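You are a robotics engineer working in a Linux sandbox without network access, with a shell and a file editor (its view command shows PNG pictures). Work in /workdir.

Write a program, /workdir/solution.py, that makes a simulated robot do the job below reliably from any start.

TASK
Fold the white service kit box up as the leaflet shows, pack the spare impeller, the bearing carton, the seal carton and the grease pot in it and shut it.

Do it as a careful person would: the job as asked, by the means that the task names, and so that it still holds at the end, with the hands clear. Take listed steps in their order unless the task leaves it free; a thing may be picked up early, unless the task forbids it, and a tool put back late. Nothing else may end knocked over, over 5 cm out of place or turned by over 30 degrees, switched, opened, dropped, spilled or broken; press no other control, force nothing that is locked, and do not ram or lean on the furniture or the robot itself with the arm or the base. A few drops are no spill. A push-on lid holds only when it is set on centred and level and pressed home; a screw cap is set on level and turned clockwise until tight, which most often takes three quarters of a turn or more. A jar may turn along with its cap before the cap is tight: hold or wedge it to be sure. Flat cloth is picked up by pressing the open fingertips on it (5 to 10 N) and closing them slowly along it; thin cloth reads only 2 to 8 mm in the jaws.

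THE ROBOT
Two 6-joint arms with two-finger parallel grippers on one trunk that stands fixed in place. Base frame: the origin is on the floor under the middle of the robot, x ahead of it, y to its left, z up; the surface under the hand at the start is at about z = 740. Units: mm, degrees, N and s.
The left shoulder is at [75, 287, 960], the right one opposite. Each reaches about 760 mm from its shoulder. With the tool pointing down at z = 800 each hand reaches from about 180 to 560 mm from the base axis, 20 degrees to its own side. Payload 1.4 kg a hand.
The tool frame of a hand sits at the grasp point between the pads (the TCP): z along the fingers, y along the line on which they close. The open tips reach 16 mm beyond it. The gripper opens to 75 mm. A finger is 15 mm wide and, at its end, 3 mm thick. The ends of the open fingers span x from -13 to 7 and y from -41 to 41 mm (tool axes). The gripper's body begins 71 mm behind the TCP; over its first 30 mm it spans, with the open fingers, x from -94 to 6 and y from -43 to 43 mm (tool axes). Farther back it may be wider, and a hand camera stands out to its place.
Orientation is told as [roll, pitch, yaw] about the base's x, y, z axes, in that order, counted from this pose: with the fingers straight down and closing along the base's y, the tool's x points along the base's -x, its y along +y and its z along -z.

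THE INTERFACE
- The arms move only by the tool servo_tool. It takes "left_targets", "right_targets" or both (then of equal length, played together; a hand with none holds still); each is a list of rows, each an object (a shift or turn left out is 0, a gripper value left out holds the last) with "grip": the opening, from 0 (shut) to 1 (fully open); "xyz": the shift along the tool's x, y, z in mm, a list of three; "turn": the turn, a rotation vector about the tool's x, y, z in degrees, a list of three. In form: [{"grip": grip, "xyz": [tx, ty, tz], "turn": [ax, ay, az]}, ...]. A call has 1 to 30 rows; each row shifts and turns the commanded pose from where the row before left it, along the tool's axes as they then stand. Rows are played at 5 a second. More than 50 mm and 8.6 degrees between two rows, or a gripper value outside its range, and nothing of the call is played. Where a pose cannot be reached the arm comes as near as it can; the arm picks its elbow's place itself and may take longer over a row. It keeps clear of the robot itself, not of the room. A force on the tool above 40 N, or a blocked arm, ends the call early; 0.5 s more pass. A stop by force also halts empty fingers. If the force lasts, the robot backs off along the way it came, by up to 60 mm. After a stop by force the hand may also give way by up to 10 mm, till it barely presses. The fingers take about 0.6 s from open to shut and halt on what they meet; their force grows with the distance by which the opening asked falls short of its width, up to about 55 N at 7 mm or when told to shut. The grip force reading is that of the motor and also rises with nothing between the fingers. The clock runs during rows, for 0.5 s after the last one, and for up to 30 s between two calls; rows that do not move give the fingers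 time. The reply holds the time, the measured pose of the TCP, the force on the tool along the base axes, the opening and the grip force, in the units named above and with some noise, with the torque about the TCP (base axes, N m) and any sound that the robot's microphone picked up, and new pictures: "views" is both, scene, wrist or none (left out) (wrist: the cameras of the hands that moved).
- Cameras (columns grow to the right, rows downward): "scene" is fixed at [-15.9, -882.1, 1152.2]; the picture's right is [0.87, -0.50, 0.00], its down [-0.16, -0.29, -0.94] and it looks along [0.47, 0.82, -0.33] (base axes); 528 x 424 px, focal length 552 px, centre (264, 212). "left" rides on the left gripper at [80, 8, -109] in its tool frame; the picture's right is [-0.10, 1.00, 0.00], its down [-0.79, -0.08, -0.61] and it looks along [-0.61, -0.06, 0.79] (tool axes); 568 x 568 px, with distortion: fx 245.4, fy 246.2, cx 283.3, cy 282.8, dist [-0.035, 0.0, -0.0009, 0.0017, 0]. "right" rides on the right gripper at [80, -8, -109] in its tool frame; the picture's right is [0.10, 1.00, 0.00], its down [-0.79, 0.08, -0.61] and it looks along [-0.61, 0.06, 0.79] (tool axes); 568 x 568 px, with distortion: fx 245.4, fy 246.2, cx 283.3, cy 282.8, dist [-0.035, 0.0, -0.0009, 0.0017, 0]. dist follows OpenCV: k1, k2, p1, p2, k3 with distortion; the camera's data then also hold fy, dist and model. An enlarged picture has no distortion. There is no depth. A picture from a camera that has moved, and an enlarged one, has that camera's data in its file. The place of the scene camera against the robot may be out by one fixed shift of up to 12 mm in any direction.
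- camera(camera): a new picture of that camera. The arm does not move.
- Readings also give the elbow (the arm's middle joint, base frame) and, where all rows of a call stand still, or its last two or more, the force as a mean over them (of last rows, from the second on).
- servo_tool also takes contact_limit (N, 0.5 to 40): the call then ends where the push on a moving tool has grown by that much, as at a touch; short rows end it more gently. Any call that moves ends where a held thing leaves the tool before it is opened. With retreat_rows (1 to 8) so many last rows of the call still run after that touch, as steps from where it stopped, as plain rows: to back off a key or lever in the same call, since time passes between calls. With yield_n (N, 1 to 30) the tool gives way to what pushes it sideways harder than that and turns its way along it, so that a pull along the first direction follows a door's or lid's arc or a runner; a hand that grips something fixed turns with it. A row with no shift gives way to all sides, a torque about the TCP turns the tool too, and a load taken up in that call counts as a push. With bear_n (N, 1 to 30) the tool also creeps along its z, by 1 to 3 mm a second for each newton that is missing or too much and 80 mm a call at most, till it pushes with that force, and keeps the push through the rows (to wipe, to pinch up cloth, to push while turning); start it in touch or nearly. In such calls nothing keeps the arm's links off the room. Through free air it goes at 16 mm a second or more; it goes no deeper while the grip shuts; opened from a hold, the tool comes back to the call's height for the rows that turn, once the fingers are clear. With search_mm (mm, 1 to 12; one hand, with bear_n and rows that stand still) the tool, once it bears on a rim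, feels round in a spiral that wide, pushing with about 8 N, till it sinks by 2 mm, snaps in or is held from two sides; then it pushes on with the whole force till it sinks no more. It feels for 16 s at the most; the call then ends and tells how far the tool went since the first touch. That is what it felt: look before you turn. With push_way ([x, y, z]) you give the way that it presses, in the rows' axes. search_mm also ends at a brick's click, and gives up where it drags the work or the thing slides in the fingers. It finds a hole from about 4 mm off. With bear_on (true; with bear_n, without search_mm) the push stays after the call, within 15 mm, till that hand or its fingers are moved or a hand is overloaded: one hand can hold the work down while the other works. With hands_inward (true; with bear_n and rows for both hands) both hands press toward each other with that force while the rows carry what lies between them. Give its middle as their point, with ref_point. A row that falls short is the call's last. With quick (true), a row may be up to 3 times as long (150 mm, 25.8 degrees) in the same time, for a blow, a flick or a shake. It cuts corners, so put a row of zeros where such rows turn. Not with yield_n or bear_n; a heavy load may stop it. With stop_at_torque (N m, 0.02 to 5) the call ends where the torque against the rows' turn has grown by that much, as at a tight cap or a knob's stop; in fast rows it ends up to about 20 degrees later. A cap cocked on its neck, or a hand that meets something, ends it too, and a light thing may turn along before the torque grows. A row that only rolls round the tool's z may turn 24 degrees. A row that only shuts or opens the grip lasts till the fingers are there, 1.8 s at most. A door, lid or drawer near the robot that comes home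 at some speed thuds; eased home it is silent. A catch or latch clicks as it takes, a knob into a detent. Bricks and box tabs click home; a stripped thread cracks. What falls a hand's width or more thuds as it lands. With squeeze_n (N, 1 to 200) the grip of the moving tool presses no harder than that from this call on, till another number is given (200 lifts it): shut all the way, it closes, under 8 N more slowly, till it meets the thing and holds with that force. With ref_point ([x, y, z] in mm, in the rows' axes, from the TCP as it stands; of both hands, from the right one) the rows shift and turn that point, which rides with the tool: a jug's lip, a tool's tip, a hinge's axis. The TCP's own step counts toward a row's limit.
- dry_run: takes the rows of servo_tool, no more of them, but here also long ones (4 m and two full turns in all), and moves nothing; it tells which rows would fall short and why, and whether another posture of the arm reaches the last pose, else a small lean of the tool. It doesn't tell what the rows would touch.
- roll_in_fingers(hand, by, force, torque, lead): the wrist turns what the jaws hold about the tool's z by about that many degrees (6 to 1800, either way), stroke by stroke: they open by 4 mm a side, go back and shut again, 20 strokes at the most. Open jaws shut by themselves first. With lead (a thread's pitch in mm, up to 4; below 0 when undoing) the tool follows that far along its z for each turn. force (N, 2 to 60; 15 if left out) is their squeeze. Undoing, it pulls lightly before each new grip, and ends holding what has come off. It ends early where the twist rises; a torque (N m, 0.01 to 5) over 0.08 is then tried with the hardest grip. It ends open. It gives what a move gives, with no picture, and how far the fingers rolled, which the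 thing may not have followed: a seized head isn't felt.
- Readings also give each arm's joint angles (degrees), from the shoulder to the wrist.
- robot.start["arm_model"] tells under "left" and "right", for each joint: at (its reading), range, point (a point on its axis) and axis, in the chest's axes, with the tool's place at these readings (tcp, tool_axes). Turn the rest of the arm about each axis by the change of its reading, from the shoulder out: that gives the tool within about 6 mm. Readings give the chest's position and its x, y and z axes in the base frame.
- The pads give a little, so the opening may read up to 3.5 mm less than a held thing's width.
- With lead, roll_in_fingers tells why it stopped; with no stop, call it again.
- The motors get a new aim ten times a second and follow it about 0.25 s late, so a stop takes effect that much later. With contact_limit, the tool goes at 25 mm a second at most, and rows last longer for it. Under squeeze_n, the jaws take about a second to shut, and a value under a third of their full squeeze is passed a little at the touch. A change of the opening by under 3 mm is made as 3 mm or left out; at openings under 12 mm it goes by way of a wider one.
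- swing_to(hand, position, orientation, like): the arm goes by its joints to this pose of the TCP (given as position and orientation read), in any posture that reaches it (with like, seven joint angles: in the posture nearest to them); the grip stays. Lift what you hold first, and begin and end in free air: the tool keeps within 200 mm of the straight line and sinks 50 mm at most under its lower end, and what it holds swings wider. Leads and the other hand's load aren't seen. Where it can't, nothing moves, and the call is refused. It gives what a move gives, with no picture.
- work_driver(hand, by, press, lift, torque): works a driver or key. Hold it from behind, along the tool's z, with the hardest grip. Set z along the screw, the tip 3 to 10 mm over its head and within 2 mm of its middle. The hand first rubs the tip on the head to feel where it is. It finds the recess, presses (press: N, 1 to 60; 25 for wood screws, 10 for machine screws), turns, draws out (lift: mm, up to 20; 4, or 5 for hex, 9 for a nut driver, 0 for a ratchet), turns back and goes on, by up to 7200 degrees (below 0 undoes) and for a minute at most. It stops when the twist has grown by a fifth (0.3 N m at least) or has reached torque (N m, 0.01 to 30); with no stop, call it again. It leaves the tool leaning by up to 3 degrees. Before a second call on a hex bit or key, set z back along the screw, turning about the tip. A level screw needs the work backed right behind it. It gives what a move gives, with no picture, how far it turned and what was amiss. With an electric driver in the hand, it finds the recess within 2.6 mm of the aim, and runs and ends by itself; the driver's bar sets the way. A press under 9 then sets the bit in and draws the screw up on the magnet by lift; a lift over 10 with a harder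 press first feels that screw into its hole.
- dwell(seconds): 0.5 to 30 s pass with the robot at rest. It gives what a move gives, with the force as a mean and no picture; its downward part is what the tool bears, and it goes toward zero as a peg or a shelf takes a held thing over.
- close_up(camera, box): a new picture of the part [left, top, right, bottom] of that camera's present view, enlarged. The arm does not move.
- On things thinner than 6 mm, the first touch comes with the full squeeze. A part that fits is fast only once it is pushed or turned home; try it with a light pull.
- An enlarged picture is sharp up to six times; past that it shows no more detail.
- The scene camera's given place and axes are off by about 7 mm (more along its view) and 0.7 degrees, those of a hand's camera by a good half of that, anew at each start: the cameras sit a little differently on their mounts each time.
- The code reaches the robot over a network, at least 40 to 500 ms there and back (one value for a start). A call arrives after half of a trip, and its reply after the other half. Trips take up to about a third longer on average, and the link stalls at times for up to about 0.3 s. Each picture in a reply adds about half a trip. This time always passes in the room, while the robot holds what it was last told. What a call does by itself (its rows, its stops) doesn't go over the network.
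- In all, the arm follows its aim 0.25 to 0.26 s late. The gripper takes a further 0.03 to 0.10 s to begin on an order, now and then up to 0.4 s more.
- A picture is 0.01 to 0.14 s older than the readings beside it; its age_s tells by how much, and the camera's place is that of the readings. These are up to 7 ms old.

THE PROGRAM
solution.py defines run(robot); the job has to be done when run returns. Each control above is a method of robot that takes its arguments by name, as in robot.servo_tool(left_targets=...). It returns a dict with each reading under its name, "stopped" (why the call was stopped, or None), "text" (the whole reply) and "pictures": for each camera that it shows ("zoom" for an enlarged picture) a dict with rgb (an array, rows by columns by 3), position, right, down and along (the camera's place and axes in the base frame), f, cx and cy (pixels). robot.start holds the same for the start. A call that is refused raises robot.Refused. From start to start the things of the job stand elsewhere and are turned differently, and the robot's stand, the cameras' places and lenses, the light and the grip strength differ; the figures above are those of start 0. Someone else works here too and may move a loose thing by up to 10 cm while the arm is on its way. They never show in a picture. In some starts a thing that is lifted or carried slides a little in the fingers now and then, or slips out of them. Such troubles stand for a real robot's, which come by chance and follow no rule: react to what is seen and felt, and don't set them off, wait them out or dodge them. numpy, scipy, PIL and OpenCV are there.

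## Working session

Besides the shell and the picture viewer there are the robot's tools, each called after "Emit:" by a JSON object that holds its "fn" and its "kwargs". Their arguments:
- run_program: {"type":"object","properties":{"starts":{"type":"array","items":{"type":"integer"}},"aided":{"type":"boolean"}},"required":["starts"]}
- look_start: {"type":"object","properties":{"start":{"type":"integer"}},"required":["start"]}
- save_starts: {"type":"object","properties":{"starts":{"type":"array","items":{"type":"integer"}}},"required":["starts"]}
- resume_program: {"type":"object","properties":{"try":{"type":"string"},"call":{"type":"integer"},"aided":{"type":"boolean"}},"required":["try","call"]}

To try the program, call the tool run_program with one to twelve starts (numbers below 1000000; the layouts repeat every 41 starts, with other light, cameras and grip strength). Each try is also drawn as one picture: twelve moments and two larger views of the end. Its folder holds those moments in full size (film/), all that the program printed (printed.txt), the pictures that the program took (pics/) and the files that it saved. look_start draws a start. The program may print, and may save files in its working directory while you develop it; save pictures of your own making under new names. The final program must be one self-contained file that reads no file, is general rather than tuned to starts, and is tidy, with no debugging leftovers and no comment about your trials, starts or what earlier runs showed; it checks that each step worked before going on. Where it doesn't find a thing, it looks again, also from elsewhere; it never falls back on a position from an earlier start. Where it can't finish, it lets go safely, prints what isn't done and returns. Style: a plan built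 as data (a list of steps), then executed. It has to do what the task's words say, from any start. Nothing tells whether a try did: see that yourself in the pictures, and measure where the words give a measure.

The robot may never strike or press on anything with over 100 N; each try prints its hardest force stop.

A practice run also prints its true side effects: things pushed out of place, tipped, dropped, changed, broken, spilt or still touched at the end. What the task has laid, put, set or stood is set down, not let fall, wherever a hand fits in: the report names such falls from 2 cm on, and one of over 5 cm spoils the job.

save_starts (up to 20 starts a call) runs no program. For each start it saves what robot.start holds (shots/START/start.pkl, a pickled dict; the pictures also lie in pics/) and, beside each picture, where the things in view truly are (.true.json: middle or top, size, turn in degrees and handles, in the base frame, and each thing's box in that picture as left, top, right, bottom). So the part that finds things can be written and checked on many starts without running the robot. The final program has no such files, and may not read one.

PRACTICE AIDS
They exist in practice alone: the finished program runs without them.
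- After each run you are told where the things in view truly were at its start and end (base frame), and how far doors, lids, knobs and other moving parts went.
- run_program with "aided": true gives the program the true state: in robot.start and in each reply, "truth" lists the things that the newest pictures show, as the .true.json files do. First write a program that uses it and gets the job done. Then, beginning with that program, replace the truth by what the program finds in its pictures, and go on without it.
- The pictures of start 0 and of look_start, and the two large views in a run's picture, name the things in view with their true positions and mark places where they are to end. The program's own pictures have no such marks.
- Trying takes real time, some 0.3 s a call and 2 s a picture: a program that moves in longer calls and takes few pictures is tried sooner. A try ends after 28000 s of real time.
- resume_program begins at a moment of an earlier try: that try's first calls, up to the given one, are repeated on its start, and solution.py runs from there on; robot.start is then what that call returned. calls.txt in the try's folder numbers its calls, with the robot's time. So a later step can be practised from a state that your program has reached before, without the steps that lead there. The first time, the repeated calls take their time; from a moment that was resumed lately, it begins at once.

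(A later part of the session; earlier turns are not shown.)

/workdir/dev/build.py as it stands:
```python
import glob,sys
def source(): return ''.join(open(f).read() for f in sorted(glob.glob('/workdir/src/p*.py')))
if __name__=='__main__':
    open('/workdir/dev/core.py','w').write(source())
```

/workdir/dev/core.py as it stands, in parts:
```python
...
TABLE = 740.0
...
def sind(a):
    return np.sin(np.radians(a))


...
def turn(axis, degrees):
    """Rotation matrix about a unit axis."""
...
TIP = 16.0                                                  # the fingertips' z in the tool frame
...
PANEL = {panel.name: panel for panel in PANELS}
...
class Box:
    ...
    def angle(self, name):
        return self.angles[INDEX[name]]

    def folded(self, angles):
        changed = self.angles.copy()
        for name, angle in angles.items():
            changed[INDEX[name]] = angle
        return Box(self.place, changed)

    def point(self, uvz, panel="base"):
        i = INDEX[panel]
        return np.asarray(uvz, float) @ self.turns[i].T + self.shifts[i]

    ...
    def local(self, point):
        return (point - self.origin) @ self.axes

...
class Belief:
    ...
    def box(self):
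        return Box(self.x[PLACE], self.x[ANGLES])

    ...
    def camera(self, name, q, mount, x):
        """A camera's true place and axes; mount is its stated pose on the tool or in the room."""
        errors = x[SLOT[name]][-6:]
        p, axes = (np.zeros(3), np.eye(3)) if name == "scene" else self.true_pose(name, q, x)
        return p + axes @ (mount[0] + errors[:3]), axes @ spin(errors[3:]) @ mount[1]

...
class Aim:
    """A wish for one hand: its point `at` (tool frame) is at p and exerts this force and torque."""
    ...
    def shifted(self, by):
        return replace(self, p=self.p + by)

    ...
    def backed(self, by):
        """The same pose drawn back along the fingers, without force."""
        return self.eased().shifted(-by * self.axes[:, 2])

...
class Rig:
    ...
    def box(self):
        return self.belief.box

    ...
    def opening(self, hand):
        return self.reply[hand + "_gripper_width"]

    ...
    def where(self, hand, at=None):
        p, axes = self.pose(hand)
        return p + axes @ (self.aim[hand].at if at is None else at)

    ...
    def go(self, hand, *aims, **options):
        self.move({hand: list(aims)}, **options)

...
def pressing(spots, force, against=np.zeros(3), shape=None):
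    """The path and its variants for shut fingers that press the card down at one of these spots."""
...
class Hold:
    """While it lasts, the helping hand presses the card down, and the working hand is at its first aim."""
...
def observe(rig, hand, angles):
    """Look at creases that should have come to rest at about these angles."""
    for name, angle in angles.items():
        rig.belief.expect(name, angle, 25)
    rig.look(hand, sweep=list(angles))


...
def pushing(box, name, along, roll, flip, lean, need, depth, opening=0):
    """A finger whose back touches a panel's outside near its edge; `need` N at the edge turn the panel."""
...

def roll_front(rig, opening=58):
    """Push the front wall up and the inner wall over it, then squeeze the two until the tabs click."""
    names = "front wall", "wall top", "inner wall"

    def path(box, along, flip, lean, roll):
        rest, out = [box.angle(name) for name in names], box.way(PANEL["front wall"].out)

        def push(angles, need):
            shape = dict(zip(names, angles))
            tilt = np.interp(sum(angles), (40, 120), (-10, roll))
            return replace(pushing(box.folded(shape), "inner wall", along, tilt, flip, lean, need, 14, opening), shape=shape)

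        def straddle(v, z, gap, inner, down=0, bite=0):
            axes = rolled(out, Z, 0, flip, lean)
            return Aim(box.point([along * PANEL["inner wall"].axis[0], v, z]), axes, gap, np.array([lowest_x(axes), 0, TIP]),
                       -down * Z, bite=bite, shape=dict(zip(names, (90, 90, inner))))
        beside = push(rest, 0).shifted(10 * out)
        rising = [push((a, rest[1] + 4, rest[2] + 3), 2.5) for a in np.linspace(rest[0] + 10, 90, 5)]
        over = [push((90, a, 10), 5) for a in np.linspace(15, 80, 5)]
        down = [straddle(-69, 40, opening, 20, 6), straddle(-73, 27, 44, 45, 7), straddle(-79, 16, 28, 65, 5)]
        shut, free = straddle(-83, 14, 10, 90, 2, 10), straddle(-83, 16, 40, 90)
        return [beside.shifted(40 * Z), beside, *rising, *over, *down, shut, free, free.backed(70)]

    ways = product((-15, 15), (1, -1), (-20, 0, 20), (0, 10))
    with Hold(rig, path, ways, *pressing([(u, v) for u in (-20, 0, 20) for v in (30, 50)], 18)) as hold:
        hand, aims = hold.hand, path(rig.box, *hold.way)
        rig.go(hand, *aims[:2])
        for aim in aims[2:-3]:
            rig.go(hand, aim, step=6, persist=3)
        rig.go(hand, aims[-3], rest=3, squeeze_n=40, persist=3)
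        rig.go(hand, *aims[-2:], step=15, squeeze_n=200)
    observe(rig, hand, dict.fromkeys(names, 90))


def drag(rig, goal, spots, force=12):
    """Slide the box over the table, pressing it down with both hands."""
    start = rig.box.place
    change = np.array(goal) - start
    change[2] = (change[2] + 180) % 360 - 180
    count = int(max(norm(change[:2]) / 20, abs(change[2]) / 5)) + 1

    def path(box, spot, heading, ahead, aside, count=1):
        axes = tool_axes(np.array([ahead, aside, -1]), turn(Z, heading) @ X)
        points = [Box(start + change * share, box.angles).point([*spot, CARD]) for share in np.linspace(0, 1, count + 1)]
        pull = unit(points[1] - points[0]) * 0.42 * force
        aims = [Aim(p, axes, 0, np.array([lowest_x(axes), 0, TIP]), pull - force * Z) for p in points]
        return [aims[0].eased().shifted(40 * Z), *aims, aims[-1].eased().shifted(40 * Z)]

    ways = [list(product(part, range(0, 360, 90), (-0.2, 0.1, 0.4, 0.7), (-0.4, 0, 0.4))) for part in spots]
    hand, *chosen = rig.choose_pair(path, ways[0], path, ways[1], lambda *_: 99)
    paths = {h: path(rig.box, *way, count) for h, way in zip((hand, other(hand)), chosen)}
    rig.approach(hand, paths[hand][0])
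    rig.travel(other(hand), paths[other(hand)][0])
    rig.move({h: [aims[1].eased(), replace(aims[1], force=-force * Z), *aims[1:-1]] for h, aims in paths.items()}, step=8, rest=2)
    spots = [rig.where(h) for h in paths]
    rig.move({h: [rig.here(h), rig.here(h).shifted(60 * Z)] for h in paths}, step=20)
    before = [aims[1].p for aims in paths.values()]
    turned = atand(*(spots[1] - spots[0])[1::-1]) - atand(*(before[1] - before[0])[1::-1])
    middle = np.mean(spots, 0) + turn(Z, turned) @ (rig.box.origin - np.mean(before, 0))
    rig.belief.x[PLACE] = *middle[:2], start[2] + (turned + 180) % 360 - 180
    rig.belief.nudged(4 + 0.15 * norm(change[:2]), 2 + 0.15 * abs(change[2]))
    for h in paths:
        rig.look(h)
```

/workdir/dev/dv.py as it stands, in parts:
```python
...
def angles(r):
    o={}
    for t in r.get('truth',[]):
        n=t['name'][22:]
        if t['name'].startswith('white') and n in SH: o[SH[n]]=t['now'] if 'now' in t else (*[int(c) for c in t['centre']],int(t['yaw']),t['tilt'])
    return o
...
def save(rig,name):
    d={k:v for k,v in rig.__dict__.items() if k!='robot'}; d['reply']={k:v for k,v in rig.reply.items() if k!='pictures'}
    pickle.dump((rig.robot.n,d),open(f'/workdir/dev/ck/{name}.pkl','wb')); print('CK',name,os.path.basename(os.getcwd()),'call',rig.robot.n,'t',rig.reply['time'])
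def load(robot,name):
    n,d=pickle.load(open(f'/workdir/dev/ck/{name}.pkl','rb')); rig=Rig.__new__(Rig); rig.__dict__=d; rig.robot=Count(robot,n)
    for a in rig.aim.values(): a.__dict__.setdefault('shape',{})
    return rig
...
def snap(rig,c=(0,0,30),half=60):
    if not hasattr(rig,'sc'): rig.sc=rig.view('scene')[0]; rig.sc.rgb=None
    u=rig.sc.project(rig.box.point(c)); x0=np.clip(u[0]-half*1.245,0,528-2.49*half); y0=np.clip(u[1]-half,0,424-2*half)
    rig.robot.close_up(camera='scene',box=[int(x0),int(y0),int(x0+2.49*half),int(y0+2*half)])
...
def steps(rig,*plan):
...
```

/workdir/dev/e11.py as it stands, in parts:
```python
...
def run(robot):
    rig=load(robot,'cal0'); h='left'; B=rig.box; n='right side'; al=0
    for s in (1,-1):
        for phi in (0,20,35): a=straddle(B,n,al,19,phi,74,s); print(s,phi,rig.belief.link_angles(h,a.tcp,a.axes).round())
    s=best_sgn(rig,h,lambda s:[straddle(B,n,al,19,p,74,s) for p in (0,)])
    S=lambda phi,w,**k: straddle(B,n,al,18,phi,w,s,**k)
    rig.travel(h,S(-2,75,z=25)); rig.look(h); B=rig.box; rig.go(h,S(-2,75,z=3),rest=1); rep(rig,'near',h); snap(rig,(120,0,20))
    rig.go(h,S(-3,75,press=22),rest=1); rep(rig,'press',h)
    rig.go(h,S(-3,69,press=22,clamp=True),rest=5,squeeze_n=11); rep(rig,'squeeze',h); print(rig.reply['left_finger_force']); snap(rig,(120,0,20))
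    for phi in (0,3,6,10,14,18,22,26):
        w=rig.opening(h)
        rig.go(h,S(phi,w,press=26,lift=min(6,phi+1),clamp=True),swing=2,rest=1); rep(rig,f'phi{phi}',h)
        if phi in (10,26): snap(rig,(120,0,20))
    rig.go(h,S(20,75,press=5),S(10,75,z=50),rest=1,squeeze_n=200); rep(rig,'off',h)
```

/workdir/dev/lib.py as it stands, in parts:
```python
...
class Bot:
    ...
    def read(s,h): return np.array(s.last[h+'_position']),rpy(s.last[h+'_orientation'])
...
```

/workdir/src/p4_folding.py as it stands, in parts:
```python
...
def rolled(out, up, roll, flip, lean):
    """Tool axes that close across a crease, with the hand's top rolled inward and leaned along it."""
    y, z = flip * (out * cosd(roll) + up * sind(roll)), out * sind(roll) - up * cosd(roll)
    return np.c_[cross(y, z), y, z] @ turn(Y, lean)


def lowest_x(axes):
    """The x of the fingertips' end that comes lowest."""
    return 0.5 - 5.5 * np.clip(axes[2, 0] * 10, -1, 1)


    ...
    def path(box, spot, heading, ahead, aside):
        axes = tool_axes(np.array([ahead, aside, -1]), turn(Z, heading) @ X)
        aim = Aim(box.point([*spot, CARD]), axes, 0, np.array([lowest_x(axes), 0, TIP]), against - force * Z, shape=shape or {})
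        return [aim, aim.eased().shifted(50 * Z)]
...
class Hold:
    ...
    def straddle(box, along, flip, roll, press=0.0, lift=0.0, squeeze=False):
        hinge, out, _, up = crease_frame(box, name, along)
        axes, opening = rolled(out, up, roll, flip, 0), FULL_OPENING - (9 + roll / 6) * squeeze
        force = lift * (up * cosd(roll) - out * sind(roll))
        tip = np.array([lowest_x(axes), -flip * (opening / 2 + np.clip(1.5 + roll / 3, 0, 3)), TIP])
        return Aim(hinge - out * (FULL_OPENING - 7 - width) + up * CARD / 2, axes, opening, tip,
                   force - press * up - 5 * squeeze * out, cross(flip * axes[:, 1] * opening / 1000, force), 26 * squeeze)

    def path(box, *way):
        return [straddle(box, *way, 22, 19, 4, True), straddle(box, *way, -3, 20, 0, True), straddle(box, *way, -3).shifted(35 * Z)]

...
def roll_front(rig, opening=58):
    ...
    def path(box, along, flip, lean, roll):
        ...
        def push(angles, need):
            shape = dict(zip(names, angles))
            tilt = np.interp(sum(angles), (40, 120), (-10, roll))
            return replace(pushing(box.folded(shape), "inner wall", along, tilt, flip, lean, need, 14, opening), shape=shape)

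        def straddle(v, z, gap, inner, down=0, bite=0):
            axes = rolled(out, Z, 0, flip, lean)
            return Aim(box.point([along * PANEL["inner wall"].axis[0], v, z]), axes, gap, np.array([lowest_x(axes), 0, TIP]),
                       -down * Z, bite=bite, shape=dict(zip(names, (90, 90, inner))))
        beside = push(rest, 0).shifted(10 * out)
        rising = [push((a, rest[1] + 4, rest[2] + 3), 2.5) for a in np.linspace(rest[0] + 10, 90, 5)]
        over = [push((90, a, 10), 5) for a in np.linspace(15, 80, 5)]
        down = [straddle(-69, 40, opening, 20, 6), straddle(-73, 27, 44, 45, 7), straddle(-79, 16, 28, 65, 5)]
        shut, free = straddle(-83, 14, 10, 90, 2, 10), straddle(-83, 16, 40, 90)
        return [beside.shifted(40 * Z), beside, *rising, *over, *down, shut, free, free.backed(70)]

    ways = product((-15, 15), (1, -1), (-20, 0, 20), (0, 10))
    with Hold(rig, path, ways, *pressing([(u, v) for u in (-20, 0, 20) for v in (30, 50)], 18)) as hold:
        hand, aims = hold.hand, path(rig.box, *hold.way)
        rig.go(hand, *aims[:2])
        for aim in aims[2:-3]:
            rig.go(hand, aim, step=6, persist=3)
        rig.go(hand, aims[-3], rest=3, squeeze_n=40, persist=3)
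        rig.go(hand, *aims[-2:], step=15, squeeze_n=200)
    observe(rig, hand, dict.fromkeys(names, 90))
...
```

```bash
cd /workdir; sed -n 62,104p src/p3_motion.py; cat dev/ls; cat dev/lg; dev/ls 041 | tail -24
```

```text
    def read_pose(self, hand):
        angles = Rotation.from_euler("xyz", self.reply[hand + "_orientation"], degrees=True)
        return np.array(self.reply[hand + "_position"], float), angles.as_matrix() @ DOWN

    def opening(self, hand):
        return self.reply[hand + "_gripper_width"]

    def felt(self, hand):
        """The force with which the tool pushes on its surroundings."""
        return -np.array(self.reply[hand + "_wrist_force"], float)

    def link_angles(self, hand):
        """The joint readings corrected for flex and backlash."""
        q = joints_for(hand, *self.read_pose(hand))
        links, lead = chain(hand, q), joints_for(hand, *self.command[hand]) - q
        band = friction(links)[0]
        load = weight_torque(links) - (lead - np.clip(lead, -band, band)) * STIFFNESS
        return q + FLEX * load - BACKLASH * np.clip(lead / 0.3, -1, 1)

    def pose(self, hand):
        return self.belief.true_pose(hand, self.link_angles(hand))

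    def where(self, hand, at=None):
        p, axes = self.pose(hand)
        return p + axes @ (self.aim[hand].at if at is None else at)

    def here(self, hand):
        """An aim for the pose that the hand has now, without any force."""
        return Aim(self.where(hand), self.pose(hand)[1], self.opening(hand), self.aim[hand].at, bite=self.aim[hand].bite)

    def capsules(self, hand):
        return arm_capsules(hand, self.link_angles(hand) + self.belief.x[SLOT[hand]][:6], self.opening(hand))

    # pictures

    def view(self, camera, window=None, picture=None):
        """A picture with its true camera pose, the link angles and the camera's stated mount."""
        if picture is None and window is None:
            picture = self.robot.camera(camera=camera)["pictures"][camera]
        elif picture is None:
            picture = self.robot.close_up(camera=camera, box=[int(c) for c in window])["pictures"]["zoom"]
        view = View(picture)
#!/bin/bash
/workdir/dev/lg $1 | grep -v -E " (drag|land|__exit__) " | sed -E 's/^([0-9]+) [a-z_<>]+ /\1 /; s/ r-?[0-9]+,-?[0-9]+,-?[0-9]+//' | cut -c1-130
#!/bin/bash
# usage: lg [run prefix] ; prints log without travel lines
d=$(ls -d /workdir/runs/${1:-0}* | tail -1); grep -v " travel " $d/log.txt
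241 l@17,-175,59 e-1,2,1 F0,7,0 w75/1 FW=22
242 l@17,-170,66 e-1,2,1 F0,6,-1 w75/1 FW=26
243 l@17,-164,73 e-1,3,2 F0,6,-1 w75/2 FW=31
244 l@17,-156,80 e-1,5,2 F-1,4,-2 w75/1 FW=37
245 l@17,-150,84 e-1,3,0 F-2,5,-2 w75/1 FW=42
246 l@17,-144,89 e-1,4,0 F-2,5,-2 w75/1 FW=46
247 l@19,-200,72 e1,0,0 F3,-1,0 w75/0 IW=0 WT=0 FW=18
  pair ('left', (15, 1, 0, 0), ((0, 50), 225, 0.1, 0.8))
259 l@-13,-202,26 e2,-1,9 F-1,0,-6 w58/0
260 l@-13,-184,47 e2,-2,7 F-1,4,-1 w57/0 WT=2 FW=28
261 l@-13,-167,69 e2,-4,6 F0,4,0 w57/0 IW=4 WT=5 FW=39
262 l@-13,-142,88 e2,-1,8 F0,3,-2 w58/0 IW=8 WT=9 FW=53
263 l@-14,-111,97 e1,4,7 F-3,3,-2 w58/0 FW=72
264 l@-14,-79,98 e1,9,2 F-2,2,0 w58/0 WT=7 FW=91
265 l@-15,-64,94 e0,10,-1 F-2,5,-1 w57/0 IW=13 WT=15 FW=93 LFE=108 RFE=114
266 l@-15,-54,88 e0,8,-2 F-3,4,-2 w58/0 WT=27 LFE=110
267 l@-15,-45,77 e0,8,-4 F-3,4,-2 w58/0 WT=44
268 l@-15,-40,65 e0,6,-5 F-3,2,-5 w58/0 WT=60 RFE=111
269 l@-15,-39,60 e0,4,4 F0,0,-10 w58/0 IW=24 WT=57 LS=82
270 l@-15,-68,54 e0,1,14 F1,2,-14 w58/0 WT=50 IW=40 RFE=110
271 l@-15,-62,52 e0,11,25 F1,0,-22 w45/4 IW=42 LS=84 RS=84
272 l@-14,-70,52 e1,9,36 F-1,0,-25 w30/12 WT=36 IW=64 FW=92 LFE=107 RFE=107
273 l@-14,-74,52 e1,9,38 F-1,1,-21 w23/29 WT=27 IW=78 LFE=105 RFE=105
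274 l@-17,-86,86 e-2,-3,0 F0,1,2 w40/0 IW=40 WT=30 FW=53 LFE=89 RFE=90 RS=82 LS=81
```

```bash
cd /workdir
dev/ls 038 | tail -22; echo; dev/ls 039 | grep -E "RS=|LS=" | head -24
```

```text
  pair ('right', ((49.799999999998064), -1, -25, 18, 0), (((-6.500000000003524), (-29.999999999998824)), 180, 0.4, -0.8))
88 r@-152,55,18 e2,5,-3 F-1,-1,0 w0/38
89 r@-65,53,32 e12,4,-6 F7,1,-4 w0/38 box381,39,741,180,0 LS=135 LBE=-1 LFE=-1
90 r@-135,53,30 e-1,3,-2 F3,2,1 w0/38 LS=70
91 r@-63,54,33 e15,5,-5 F7,1,-3 w0/38 LS=136
93 r@-134,50,29 e0,0,-3 F3,2,1 w0/38 LS=79
94 r@-61,53,34 e16,3,-4 F7,0,-3 w0/38 LS=136 LBE=-3 LFE=-3
96 r@-134,50,29 e0,0,-2 F3,3,1 w0/38 LS=81 LBE=-1 LFE=-1
97 r@-62,53,33 e16,3,-5 F5,0,-3 w0/38 LS=136 LBE=-3 LFE=-3
99 r@-134,50,28 e0,0,-3 F2,2,0 w0/37 box379,39,741,179,0 LS=81 LBE=-1 LFE=-1
101 r@-62,53,32 e15,4,-6 F5,1,-3 w0/37 LS=136 LBE=-2 LFE=-2
102 r@-61,53,32 e9,3,-2 F6,1,-3 w0/38 LS=137 LBE=-5 LFE=-5
103 r@-61,53,31 e5,3,2 F5,-1,-6 w0/37 LS=139 LBE=-8 LFE=-8
104 r@-60,53,30 e1,3,8 F3,-1,-8 w0/38 LS=141 LBE=-12 LFE=-12
105 r@-60,52,28 e-3,2,13 F1,-1,-12 w0/38 LS=143 LBE=-17 LFE=-17
106 r@-64,50,25 e-8,0,15 F-1,-2,-14 w0/38 LBE=-20 LFE=-20
107 r@-64,49,23 e-8,-1,13 F-1,-3,-19 w0/38 LS=146 LBE=-25 LFE=-25
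108 r@-61,50,20 e-5,0,10 F0,-2,-23 w0/38 LS=150 LBE=-37 LFE=-37
109 r@-75,51,30 e-7,1,-2 F0,-1,-1 w0/37 LS=127 LBE=-30 LFE=-30
110 r@-135,52,30 e-1,2,-1 F4,2,0 w0/38 LS=88

89 r@-144,59,14 e1,9,-6 F5,-1,1 w0/38 LS=42
90 r@-130,58,27 e4,9,-5 F5,0,0 w0/38 LS=63
91 r@-107,58,33 e13,8,-6 F6,0,-2 w0/37 LS=90
92 r@-87,58,30 e19,9,-13 F5,1,0 w0/38 LS=114
93 r@-83,58,29 e7,8,-11 F8,1,0 w0/38 LS=119
94 r@-70,57,29 e6,7,-9 F7,1,-3 w0/38 box381,37,741,180,0 LS=135
95 r@-70,56,29 e-4,7,0 F6,0,-4 w0/37 LBE=-3 LS=136 LFE=-3
97 r@-120,47,78 e-1,-3,1 F-1,0,1 w0/38 LS=80 LBE=-1 LFE=-1
119 r@84,51,3 e3,1,-2 F-6,-2,-16 w61/10 RS=8
120 r@84,51,2 e3,1,-2 F-7,-2,-17 w61/9 RS=14
121 r@84,52,2 e3,2,-3 F-6,-1,-16 w60/10 RS=22
122 r@84,52,2 e3,2,-3 F-9,-2,-16 w59/5 RS=30
123 r@82,47,45 e1,-3,1 F1,2,0 w74/0 box420,36,741,-179,0 RS=10
137 r@143,51,17 e0,1,-2 F-6,0,3 w0/41 RS=29
138 r@132,51,30 e1,1,-2 F-7,-1,1 w0/41 RS=48
139 r@104,51,44 e-9,1,4 F-6,-2,0 w0/42 RS=83
140 r@85,50,43 e-10,1,0 F-6,-2,0 w0/42 RS=106
141 r@71,50,37 e-8,0,-2 F-4,-1,-2 w0/41 box422,35,741,-179,0 RS=126
142 r@63,49,31 e-2,0,2 F-5,-2,-8 w0/42 RS=138 RBE=-6 RFE=-6
144 r@114,48,78 e-2,-1,2 F0,0,2 w0/41 RS=82 RBE=0 RFE=-0
167 l@87,-124,32 e-3,3,1 F-3,0,-1 w0/42 RFE=19 RS=96
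168 l@85,-124,33 e18,-11,0 F-4,5,-4 w0/42 FW=-2 WT=2 RS=101
170 l@91,-108,34 e29,-39,3 F-3,10,-8 w0/43 box391,19,742,-177,0 RS=98
171 l@105,-91,27 e30,-42,5 F-1,9,-11 w0/42 box391,14,741,-174,0 RFE=25 FW=0 RS=95
```

```bash
cd /workdir; python3 - <<'E'
import re
s=open('src/p4_folding.py').read()
a=s.index("        def straddle(v, z, gap, inner, down=0, bite=0):"); b=s.index("    ways = product((-15, 15), (1, -1), (-20, 0, 20), (0, 10))")
s=s[:a]+'''        def straddle(wall, fold, slack, pull=0.0, bite=0.0):
            shape = dict(zip(names, (wall, min(0.6 * fold, 90), max(0.4 * fold, fold - 90))))
            bent, axes = box.folded(shape), rolled(out, Z, 0, flip, lean)
            tip = bent.point([along * PANEL["inner wall"].axis[0], -180, 0], "inner wall")
            gap = (bent.point([0, -137.7, 0], "front wall") - tip) @ out + slack
            return Aim(tip, axes, gap, np.array([lowest_x(axes), -flip * gap / 2, TIP]),
                       pull * out - 7 * sind(fold) * Z, bite=bite, shape=shape)
        beside = push(rest, 0).shifted(10 * out)
        rising = [push((a, rest[1] + 4, rest[2] + 3), 2.5) for a in np.linspace(rest[0] + 10, 90, 5)]
        over = [push((88, a, 10), 4) for a in np.linspace(15, 60, 4)]
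        down = [straddle(86, 90, 14, 2), straddle(86, 105, 14, 2), straddle(86, 120, 12, 1), straddle(87, 135, 2),
                straddle(88, 150, 0), straddle(89, 165, 0)]
        shut = straddle(90, 180, 0, bite=10)
        free = replace(shut, opening=40, bite=0, at=shut.at - flip * shut.opening / 2 * Y * 0)
        return [beside.shifted(40 * Z), beside, *rising, *over, *down, shut, free, free.backed(70)]

'''+s[b:]
s=s.replace(", at=shut.at - flip * shut.opening / 2 * Y * 0)",")")
open('src/p4_folding.py','w').write(s)
E
python3 dev/build.py; cat > solution.py <<'E'
import sys; sys.path.insert(0,'/workdir/dev')
from dv import *
def run(robot):
    rig=load(robot,'fraised')
    steps(rig,(roll_front,),('front',)); snap(rig,(0,-40,30),50)
E
```

```text
(no output)
```

Emit:
{"fn": "resume_program", "kwargs": {"try": "041_start0", "call": 251, "aided": true}}

```text
start 0: the program ran to its end; ended at 570 s after 30 calls; force stops 0; side effects: none; picture: runs/042_start0/film.png
truly, at the start (base frame, mm): white service kit box middle [428.0, 18.0, 741.0], turned -175.0 degrees; spare impeller middle [639.0, 179.0, 749.0], turned 109.0 degrees; white service kit box inside top [428.0, 16.0, 743.0], turned -175.0 degrees; bearing carton middle [424.0, 270.0, 748.0], turned -92.0 degrees; seal carton middle [508.0, -498.0, 749.0], turned -111.0 degrees; grease pot middle [302.0, -366.0, 749.0], turned -155.0 degrees; white service kit box right lid wing middle [334.0, -213.0, 741.0], turned to 0.0 degrees (shut 90.0, open 0.0); white service kit box lid middle [446.0, -201.0, 741.0], turned to 0.0 degrees (shut 90.0, open 0.0); white service kit box lid flap middle [454.0, -303.0, 741.0], turned to 0.0 degrees (shut 90.0, open 0.0);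 white service kit box right back ear middle [315.0, -104.0, 741.0], turned to 0.0 degrees (shut 90.0, open 0.0); white service kit box right front ear middle [297.0, 120.0, 741.0], turned to -0.0 degrees (shut 90.0, open 0.0); white service kit box back wall middle [437.0, -94.0, 741.0], turned to -0.0 degrees (shut 90.0, open 0.0); white service kit box right side middle [306.0, 8.0, 741.0], turned to 0.0 degrees (shut 90.0, open 0.0); white service kit box left lid wing middle [557.0, -195.0, 741.0], turned to 0.0 degrees (shut 90.0, open 0.0); white service kit box front wall middle [419.0, 130.0, 741.0], turned to -0.0 degrees (shut 90.0, open 0.0); white service kit box wall top middle [416.0, 158.0, 741.0], turned to -0.0 degrees (shut 90.0, open 0.0)
truly, at the end (base frame, mm): white service kit box middle [388.0, 30.0, 741.0], turned -179.0 degrees; spare impeller middle [639.0, 179.0, 749.0], turned 109.0 degrees; white service kit box inside top [388.0, 29.0, 743.0], turned -179.0 degrees; bearing carton middle [424.0, 270.0, 748.0], turned -92.0 degrees; seal carton middle [508.0, -498.0, 749.0], turned -111.0 degrees; grease pot middle [302.0, -366.0, 749.0], turned -155.0 degrees; white service kit box inner wall middle [387.0, 128.0, 805.0], turned to 32.1 degrees (shut 90.0, open 0.0); white service kit box wall top middle [387.0, 147.0, 785.0], turned to 53.9 degrees (shut 90.0, open 0.0); white service kit box right back ear middle [318.0, -54.0, 771.0], turned to 90.7 degrees (shut 90.0, open 0.0); white service kit box front wall middle [387.0, 133.0, 762.0], turned to 51.9 degrees (shut 90.0, open 0.0); white service kit box right front ear middle [316.0, 114.0, 771.0], turned to 87.2 degrees (shut 90.0, open 0.0); white service kit box back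 wall middle [390.0, -82.0, 742.0], turned to 0.1 degrees (shut 90.0, open 0.0); white service kit box left front ear middle [459.0, 116.0, 771.0], turned to 86.6 degrees (shut 90.0, open 0.0); white service kit box left back ear middle [462.0, -51.0, 771.0], turned to 90.7 degrees (shut 90.0, open 0.0); white service kit box right side middle [288.0, 29.0, 767.0], turned to 82.4 degrees (shut 90.0, open 0.0); white service kit box left side middle [489.0, 32.0, 767.0], turned to 80.7 degrees (shut 90.0, open 0.0)
truly, parts that move: white service kit box right lid wing turns from 90 (shut) to 0 (open) degrees: 0 at the start, 0 to 0.3 on the way, 0.3 at the end; white service kit box lid turns from 90 (shut) to 0 (open) degrees: 0 at the start, -0.1 to 0.1 on the way, -0.1 at the end; white service kit box lid flap turns from 90 (shut) to 0 (open) degrees: 0 at the start, 0 to 0.5 on the way, 0.5 at the end; white service kit box right back ear turns from 90 (shut) to 0 (open) degrees: 0 at the start, -0.3 to 154.7 on the way, 90.7 at the end; white service kit box right front ear turns from 90 (shut) to 0 (open) degrees: -0 at the start, -0.3 to 154.1 on the way, 87.2 at the end; white service kit box back wall turns from 90 (shut) to 0 (open) degrees: -0 at the start, -1.3 to 0.1 on the way, 0.1 at the end; white service kit box right side turns from 90 (shut) to 0 (open) degrees: 0 at the start, 0 to 91 on the way, 82.4 at the end; white service kit box left lid wing turns from 90 (shut) to 0 (open) degrees: 0 at the start, 0 to 0.2 on the way, 0.2 at the end
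t569 roll_front  FW=52/52 IW=32/32 LBE=91/91 LFE=87/87 LS=81/81 RBE=91/91 RFE=87/87 RS=82/82 WT=54/54 d(0,2,-0.2)@388,30,-179
CK front 042_start0 call 280 t 568.7
```

```bash
cd /workdir; dev/ls 042 | tail -14
```

```text
263 l@-17,-108,98 e-2,7,7 F-3,3,-2 w58/0 WT=8 FW=73
264 l@-17,-79,99 e-2,8,2 F-1,3,1 w58/0 IW=6 FW=90
265 l@-17,-69,97 e-2,9,1 F-1,4,-2 w58/0 IW=10 WT=12 FW=92 LFE=103 RFE=106
266 l@-17,-60,93 e-2,7,2 F-1,5,-2 w58/0 IW=13 WT=20 LFE=107 RFE=112
267 l@-17,-50,84 e-2,7,1 F-1,4,-4 w58/0 WT=35
268 l@-18,-42,73 e-3,7,-1 F-2,1,-3 w58/0 WT=50 LFE=106
269 l@-18,-43,60 e-3,6,-1 F1,-3,-8 w55/1 IW=15 WT=69 FW=89 LFE=104 RS=84 RFE=102 LS=84
270 l@-18,-47,48 e-3,3,-3 F1,-2,-6 w55/1 WT=88 FW=84 LFE=99 RFE=97 RS=90 LS=90
271 l@-17,-49,45 e-2,3,4 F-2,0,-9 w52/0 WT=90 IW=19 FW=83 LFE=97 RFE=95
272 l@-18,-54,44 e-3,2,12 F-2,2,-14 w38/6 IW=22 FW=85 LS=92
273 l@-18,-61,43 e-3,0,19 F-3,1,-17 w30/12 WT=84 IW=35 RFE=94
274 l@-18,-68,33 e-3,2,14 F-2,-1,-12 w20/4 WT=98 IW=50 FW=90 LFE=91 RFE=91 LS=90
275 l@-18,-75,33 e-3,4,16 F-3,1,-14 w15/33 WT=96 IW=62
276 l@7,-80,84 e-2,-2,1 F0,0,1 w40/0 IW=32 WT=54 FW=52 RFE=87 RS=82 LFE=87 LS=81
```

```bash
cd /workdir; python3 - <<'E'
s=open('src/p4_folding.py').read()
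a=s.index("def roll_front("); b=s.index("def drag(")
s=s[:a]+'''def roll_front(rig, opening=58):
    """Push the front wall up and the inner wall over it, then squeeze the two until the tabs click."""
    names = "front wall", "wall top", "inner wall"

    def straddle(box, along, flip, lean, v, z, gap, inner=False, **load):
        """The fingertip outside the wall, or the inner one, is at v and z."""
        axes = rolled(box.way(-Y), Z, 0, flip, lean)
        return Aim(box.point([-along, v, z]), axes, gap, np.array([lowest_x(axes), (0.5 - inner) * flip * gap, TIP]),
                   shape=dict(zip(names, (90, 90, np.interp(z, (14, 52), (90, 10))))), **load)

    def path(box, roll, *way):
        rest, out = [box.angle(name) for name in names], box.way(-Y)

        def push(angles, need):
            shape = dict(zip(names, angles))
            tilt = np.interp(sum(angles), (40, 120), (-10, roll))
            return replace(pushing(box.folded(shape), "inner wall", way[0], tilt, *way[1:], need, 14, opening), shape=shape)
        beside = push(rest, 0).shifted(10 * out)
        rising = [push((a, rest[1] + 4, rest[2] + 3), 2.5) for a in np.linspace(rest[0] + 10, 90, 5)]
        over = [push((88, a, 10), 4) for a in np.linspace(15, 60, 4)]
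        down = [straddle(box, *way, v, z, 56, True, force=pull * out - 7 * Z) for v, z, pull in ((-48, 59, 2), (-48, 49, 1), (-48, 43, 0))]
        return [beside.shifted(40 * Z), beside, *rising, *over, *down, straddle(box, *way, -88, 14, 20, force=-10 * Z)]

    ways = product((0, 10), (-15, 15), (1, -1), (-20, 0, 20))
    with Hold(rig, path, ways, *pressing([(u, v) for u in (-20, 0, 20) for v in (30, 50)], 18)) as hold:
        hand, box, way, aims = hold.hand, rig.box, hold.way[1:], path(rig.box, *hold.way)
        rig.go(hand, *aims[:2])
        for aim in aims[2:-1]:
            rig.go(hand, aim, step=6, persist=3)
        for _ in range(10):
            z = rig.where(hand)[2] - TABLE
            if z < 16:
                break
            gap = np.interp(z, (16, 21, 28, 36, 44), (22, 27, 34, 39, 41))
            rig.go(hand, straddle(box, *way, -87.5, max(z - 7, 12), gap, force=-np.interp(z, (20, 40), (6, 11)) * Z), step=4, persist=3)
        rig.go(hand, straddle(box, *way, -88, 14, 10, bite=10), rest=3, squeeze_n=45, persist=3)
        free = straddle(box, *way, -100, 16, 36)
        rig.go(hand, free, free.backed(70), step=15, squeeze_n=200)
    observe(rig, hand, dict.fromkeys(names, 90))


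'''+s[b:]
open('src/p4_folding.py','w').write(s)
E
python3 dev/build.py; python3 -c "
import sys; sys.path.insert(0,'dev')
from core import *
print(PANEL['inner wall'].axis, PANEL['front wall'].out)"
```

```text
[-1.  0.  0.] [ 0. -1.  0.]
```

Emit:
{"fn": "resume_program", "kwargs": {"try": "041_start0", "call": 251, "aided": true}}

```text
start 0: the program ran to its end; ended at 570 s after 32 calls; force stops 0; side effects: none; picture: runs/043_start0/film.png
truly, at the start (base frame, mm): white service kit box middle [428.0, 18.0, 741.0], turned -175.0 degrees; spare impeller middle [639.0, 179.0, 749.0], turned 109.0 degrees; white service kit box inside top [428.0, 16.0, 743.0], turned -175.0 degrees; bearing carton middle [424.0, 270.0, 748.0], turned -92.0 degrees; seal carton middle [508.0, -498.0, 749.0], turned -111.0 degrees; grease pot middle [302.0, -366.0, 749.0], turned -155.0 degrees; white service kit box right lid wing middle [334.0, -213.0, 741.0], turned to 0.0 degrees (shut 90.0, open 0.0); white service kit box lid middle [446.0, -201.0, 741.0], turned to 0.0 degrees (shut 90.0, open 0.0); white service kit box lid flap middle [454.0, -303.0, 741.0], turned to 0.0 degrees (shut 90.0, open 0.0); white service kit box right back ear middle [315.0, -104.0, 741.0], turned to 0.0 degrees (shut 90.0, open 0.0); white service kit box right front ear middle [297.0, 120.0, 741.0], turned to -0.0 degrees (shut 90.0, open 0.0); white service kit box back wall middle [437.0, -94.0, 741.0], turned to -0.0 degrees (shut 90.0, open 0.0); white service kit box right side middle [306.0, 8.0, 741.0], turned to 0.0 degrees (shut 90.0, open 0.0); white service kit box left lid wing middle [557.0, -195.0, 741.0], turned to 0.0 degrees (shut 90.0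, open 0.0); white service kit box front wall middle [419.0, 130.0, 741.0], turned to -0.0 degrees (shut 90.0, open 0.0); white service kit box wall top middle [416.0, 158.0, 741.0], turned to -0.0 degrees (shut 90.0, open 0.0)
truly, at the end (base frame, mm): white service kit box middle [388.0, 30.0, 741.0], turned -179.0 degrees; spare impeller middle [639.0, 179.0, 749.0], turned 109.0 degrees; white service kit box inside top [388.0, 28.0, 743.0], turned -179.0 degrees; bearing carton middle [424.0, 270.0, 748.0], turned -92.0 degrees; seal carton middle [508.0, -498.0, 749.0], turned -111.0 degrees; grease pot middle [302.0, -366.0, 749.0], turned -155.0 degrees; white service kit box inner wall middle [387.0, 122.0, 795.0], turned to 61.0 degrees (shut 90.0, open 0.0); white service kit box wall top middle [387.0, 147.0, 785.0], turned to 50.6 degrees (shut 90.0, open 0.0); white service kit box right back ear middle [318.0, -54.0, 771.0], turned to 90.7 degrees (shut 90.0, open 0.0); white service kit box front wall middle [387.0, 132.0, 762.0], turned to 51.9 degrees (shut 90.0, open 0.0); white service kit box left front ear middle [458.0, 116.0, 771.0], turned to 87.2 degrees (shut 90.0, open 0.0); white service kit box back wall middle [390.0, -82.0, 742.0], turned to 0.1 degrees (shut 90.0, open 0.0); white service kit box left back ear middle [461.0, -52.0, 771.0], turned to 90.6 degrees (shut 90.0, open 0.0); white service kit box right front ear middle [316.0, 113.0, 771.0], turned to 88.0 degrees (shut 90.0, open 0.0); white service kit box right side middle [289.0, 29.0, 767.0], turned to 82.4 degrees (shut 90.0, open 0.0); white service kit box left side middle [489.0, 31.0, 767.0], turned to 82.0 degrees (shut 90.0, open 0.0)
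truly, parts that move: white service kit box right lid wing turns from 90 (shut) to 0 (open) degrees: 0 at the start, 0 to 0 on the way, 0 at the end; white service kit box lid turns from 90 (shut) to 0 (open) degrees: 0 at the start, 0 to 0 on the way, 0 at the end; white service kit box lid flap turns from 90 (shut) to 0 (open) degrees: 0 at the start, 0 to 0 on the way, 0 at the end; white service kit box right back ear turns from 90 (shut) to 0 (open) degrees: 0 at the start, 0 to 90.7 on the way, 90.7 at the end; white service kit box right front ear turns from 90 (shut) to 0 (open) degrees: -0 at the start, -0 to 111.1 on the way, 88 at the end; white service kit box back wall turns from 90 (shut) to 0 (open) degrees: -0 at the start, -0 to 0.4 on the way, 0.1 at the end; white service kit box right side turns from 90 (shut) to 0 (open) degrees: 0 at the start, 0 to 91.5 on the way, 82.4 at the end; white service kit box left lid wing turns from 90 (shut) to 0 (open) degrees: 0 at the start, 0 to 0 on the way, 0 at the end
t569 roll_front  FW=52/52 IW=61/61 LBE=91/91 LFE=87/87 LS=82/82 RBE=91/91 RFE=88/88 RS=82/82 WT=51/51 d(-1,3,-0.2)@388,30,-179
CK front 043_start0 call 282 t 568.8
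```

```bash
cd /workdir; dev/ls | tail -14
```

```text
265 l@-15,-69,96 e0,9,1 F-3,4,-1 w58/0 IW=10 WT=12 FW=92 LFE=103 RFE=106
266 l@-15,-59,92 e0,7,1 F-3,4,-2 w58/0 IW=13 WT=21 LFE=107 RFE=111
267 l@-15,-50,84 e0,7,0 F-3,2,-4 w58/0 WT=35
268 l@-15,-42,71 e0,7,-3 F-2,2,-4 w58/0 WT=52 LFE=105
269 l@-15,-47,51 e0,1,-8 F-1,-1,-5 w55/1 WT=84 IW=15 FW=84 LFE=99 RFE=97 RS=88 LS=88
270 l@-16,-48,46 e-1,0,-3 F0,0,-8 w55/0 WT=91 FW=82 LFE=96 RFE=94 RS=91 LS=91
271 l@-15,-48,44 e0,0,1 F0,-1,-9 w55/1 WT=90 IW=21
272 l@-14,-92,42 e1,-5,5 F-2,5,-15 w42/9 IW=27 WT=87 FW=84
273 l@-14,-92,41 e1,-5,6 F0,2,-15 w42/7 IW=29
274 l@-14,-92,40 e1,-5,5 F1,2,-16 w42/5 WT=84 IW=34
275 l@-14,-90,21 e1,-2,-12 F1,0,-1 w41/0 IW=43 WT=94 FW=90 LFE=91 RFE=91 LS=90
276 l@-13,-88,1 e2,0,-13 F1,-1,-7 w28/6 IW=62 FW=89 WT=96 LFE=90 RFE=90
277 l@-14,-88,3 e1,0,-11 F1,-3,0 w8/40 FW=90 IW=110 WT=70 RS=88 LS=88
278 l@-15,-101,88 e0,-1,2 F0,0,1 w36/0 IW=109
```

```bash
cd /workdir; python3 - <<'E'
s=open('src/p4_folding.py').read()
a=s.index("        for _ in range(10):\n            z = rig.where(hand)[2] - TABLE"); b=s.index("        free = straddle(box, *way, -100, 16, 36)")
s=s[:a]+'''        for _ in range(12):
            v, z = box.local(rig.where(hand))[1:]
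            if z < 17:
                break
            gap, down = np.interp(z, (16, 21, 28, 36, 44), (22, 27, 34, 39, 41)), np.interp(z, (20, 40), (2, 7))
            rig.go(hand, straddle(box, *way, -86, max(z - 7, 12), gap, force=box.way([0, 3, -down])), step=4, persist=3)
        EXP(rig, hand, lambda *a, **k: straddle(box, *way, *a, **k))
'''+s[b:]
s=s.replace("((-48, 59, 2), (-48, 49, 1), (-48, 43, 0))","((-47, 59, 1), (-45, 50, 0), (-45, 45, 0))")
open('src/p4_folding.py','w').write(s)
E
python3 dev/build.py; cat > solution.py <<'E'
import sys; sys.path.insert(0,'/workdir/dev')
from dv import *
def pr(rig,t):
    a=angles(rig.robot.last); print(t,rig.robot.n,[a[k] for k in ('FW','WT','IW','LFE','LS')],rig.opening('left'),rig.reply['left_finger_force'],rig.box.local(rig.where('left')).round(1))
def EXP(rig,h,st):
    save(rig,'squeeze')
    u=rig.box.way(X)
    for f in (8,15,25):
        rig.go(h,st(-88,12,10,bite=10),rest=3,squeeze_n=f,persist=3); pr(rig,f'sq{f}')
    rig.robot.camera(camera='right')
    for roll in (-5,-10,5,10):
        a=st(-88,12,10,bite=10); rig.go(h,replace(a,axes=turn(u,roll)@a.axes),rest=3,squeeze_n=40,persist=3); pr(rig,f'roll{roll}')
    rig.robot.camera(camera='right')
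core.EXP=EXP
def run(robot):
    rig=load(robot,'fraised')
    steps(rig,(roll_front,),('front',)); snap(rig,(0,-40,30),50)
E
```

```text
(no output)
```

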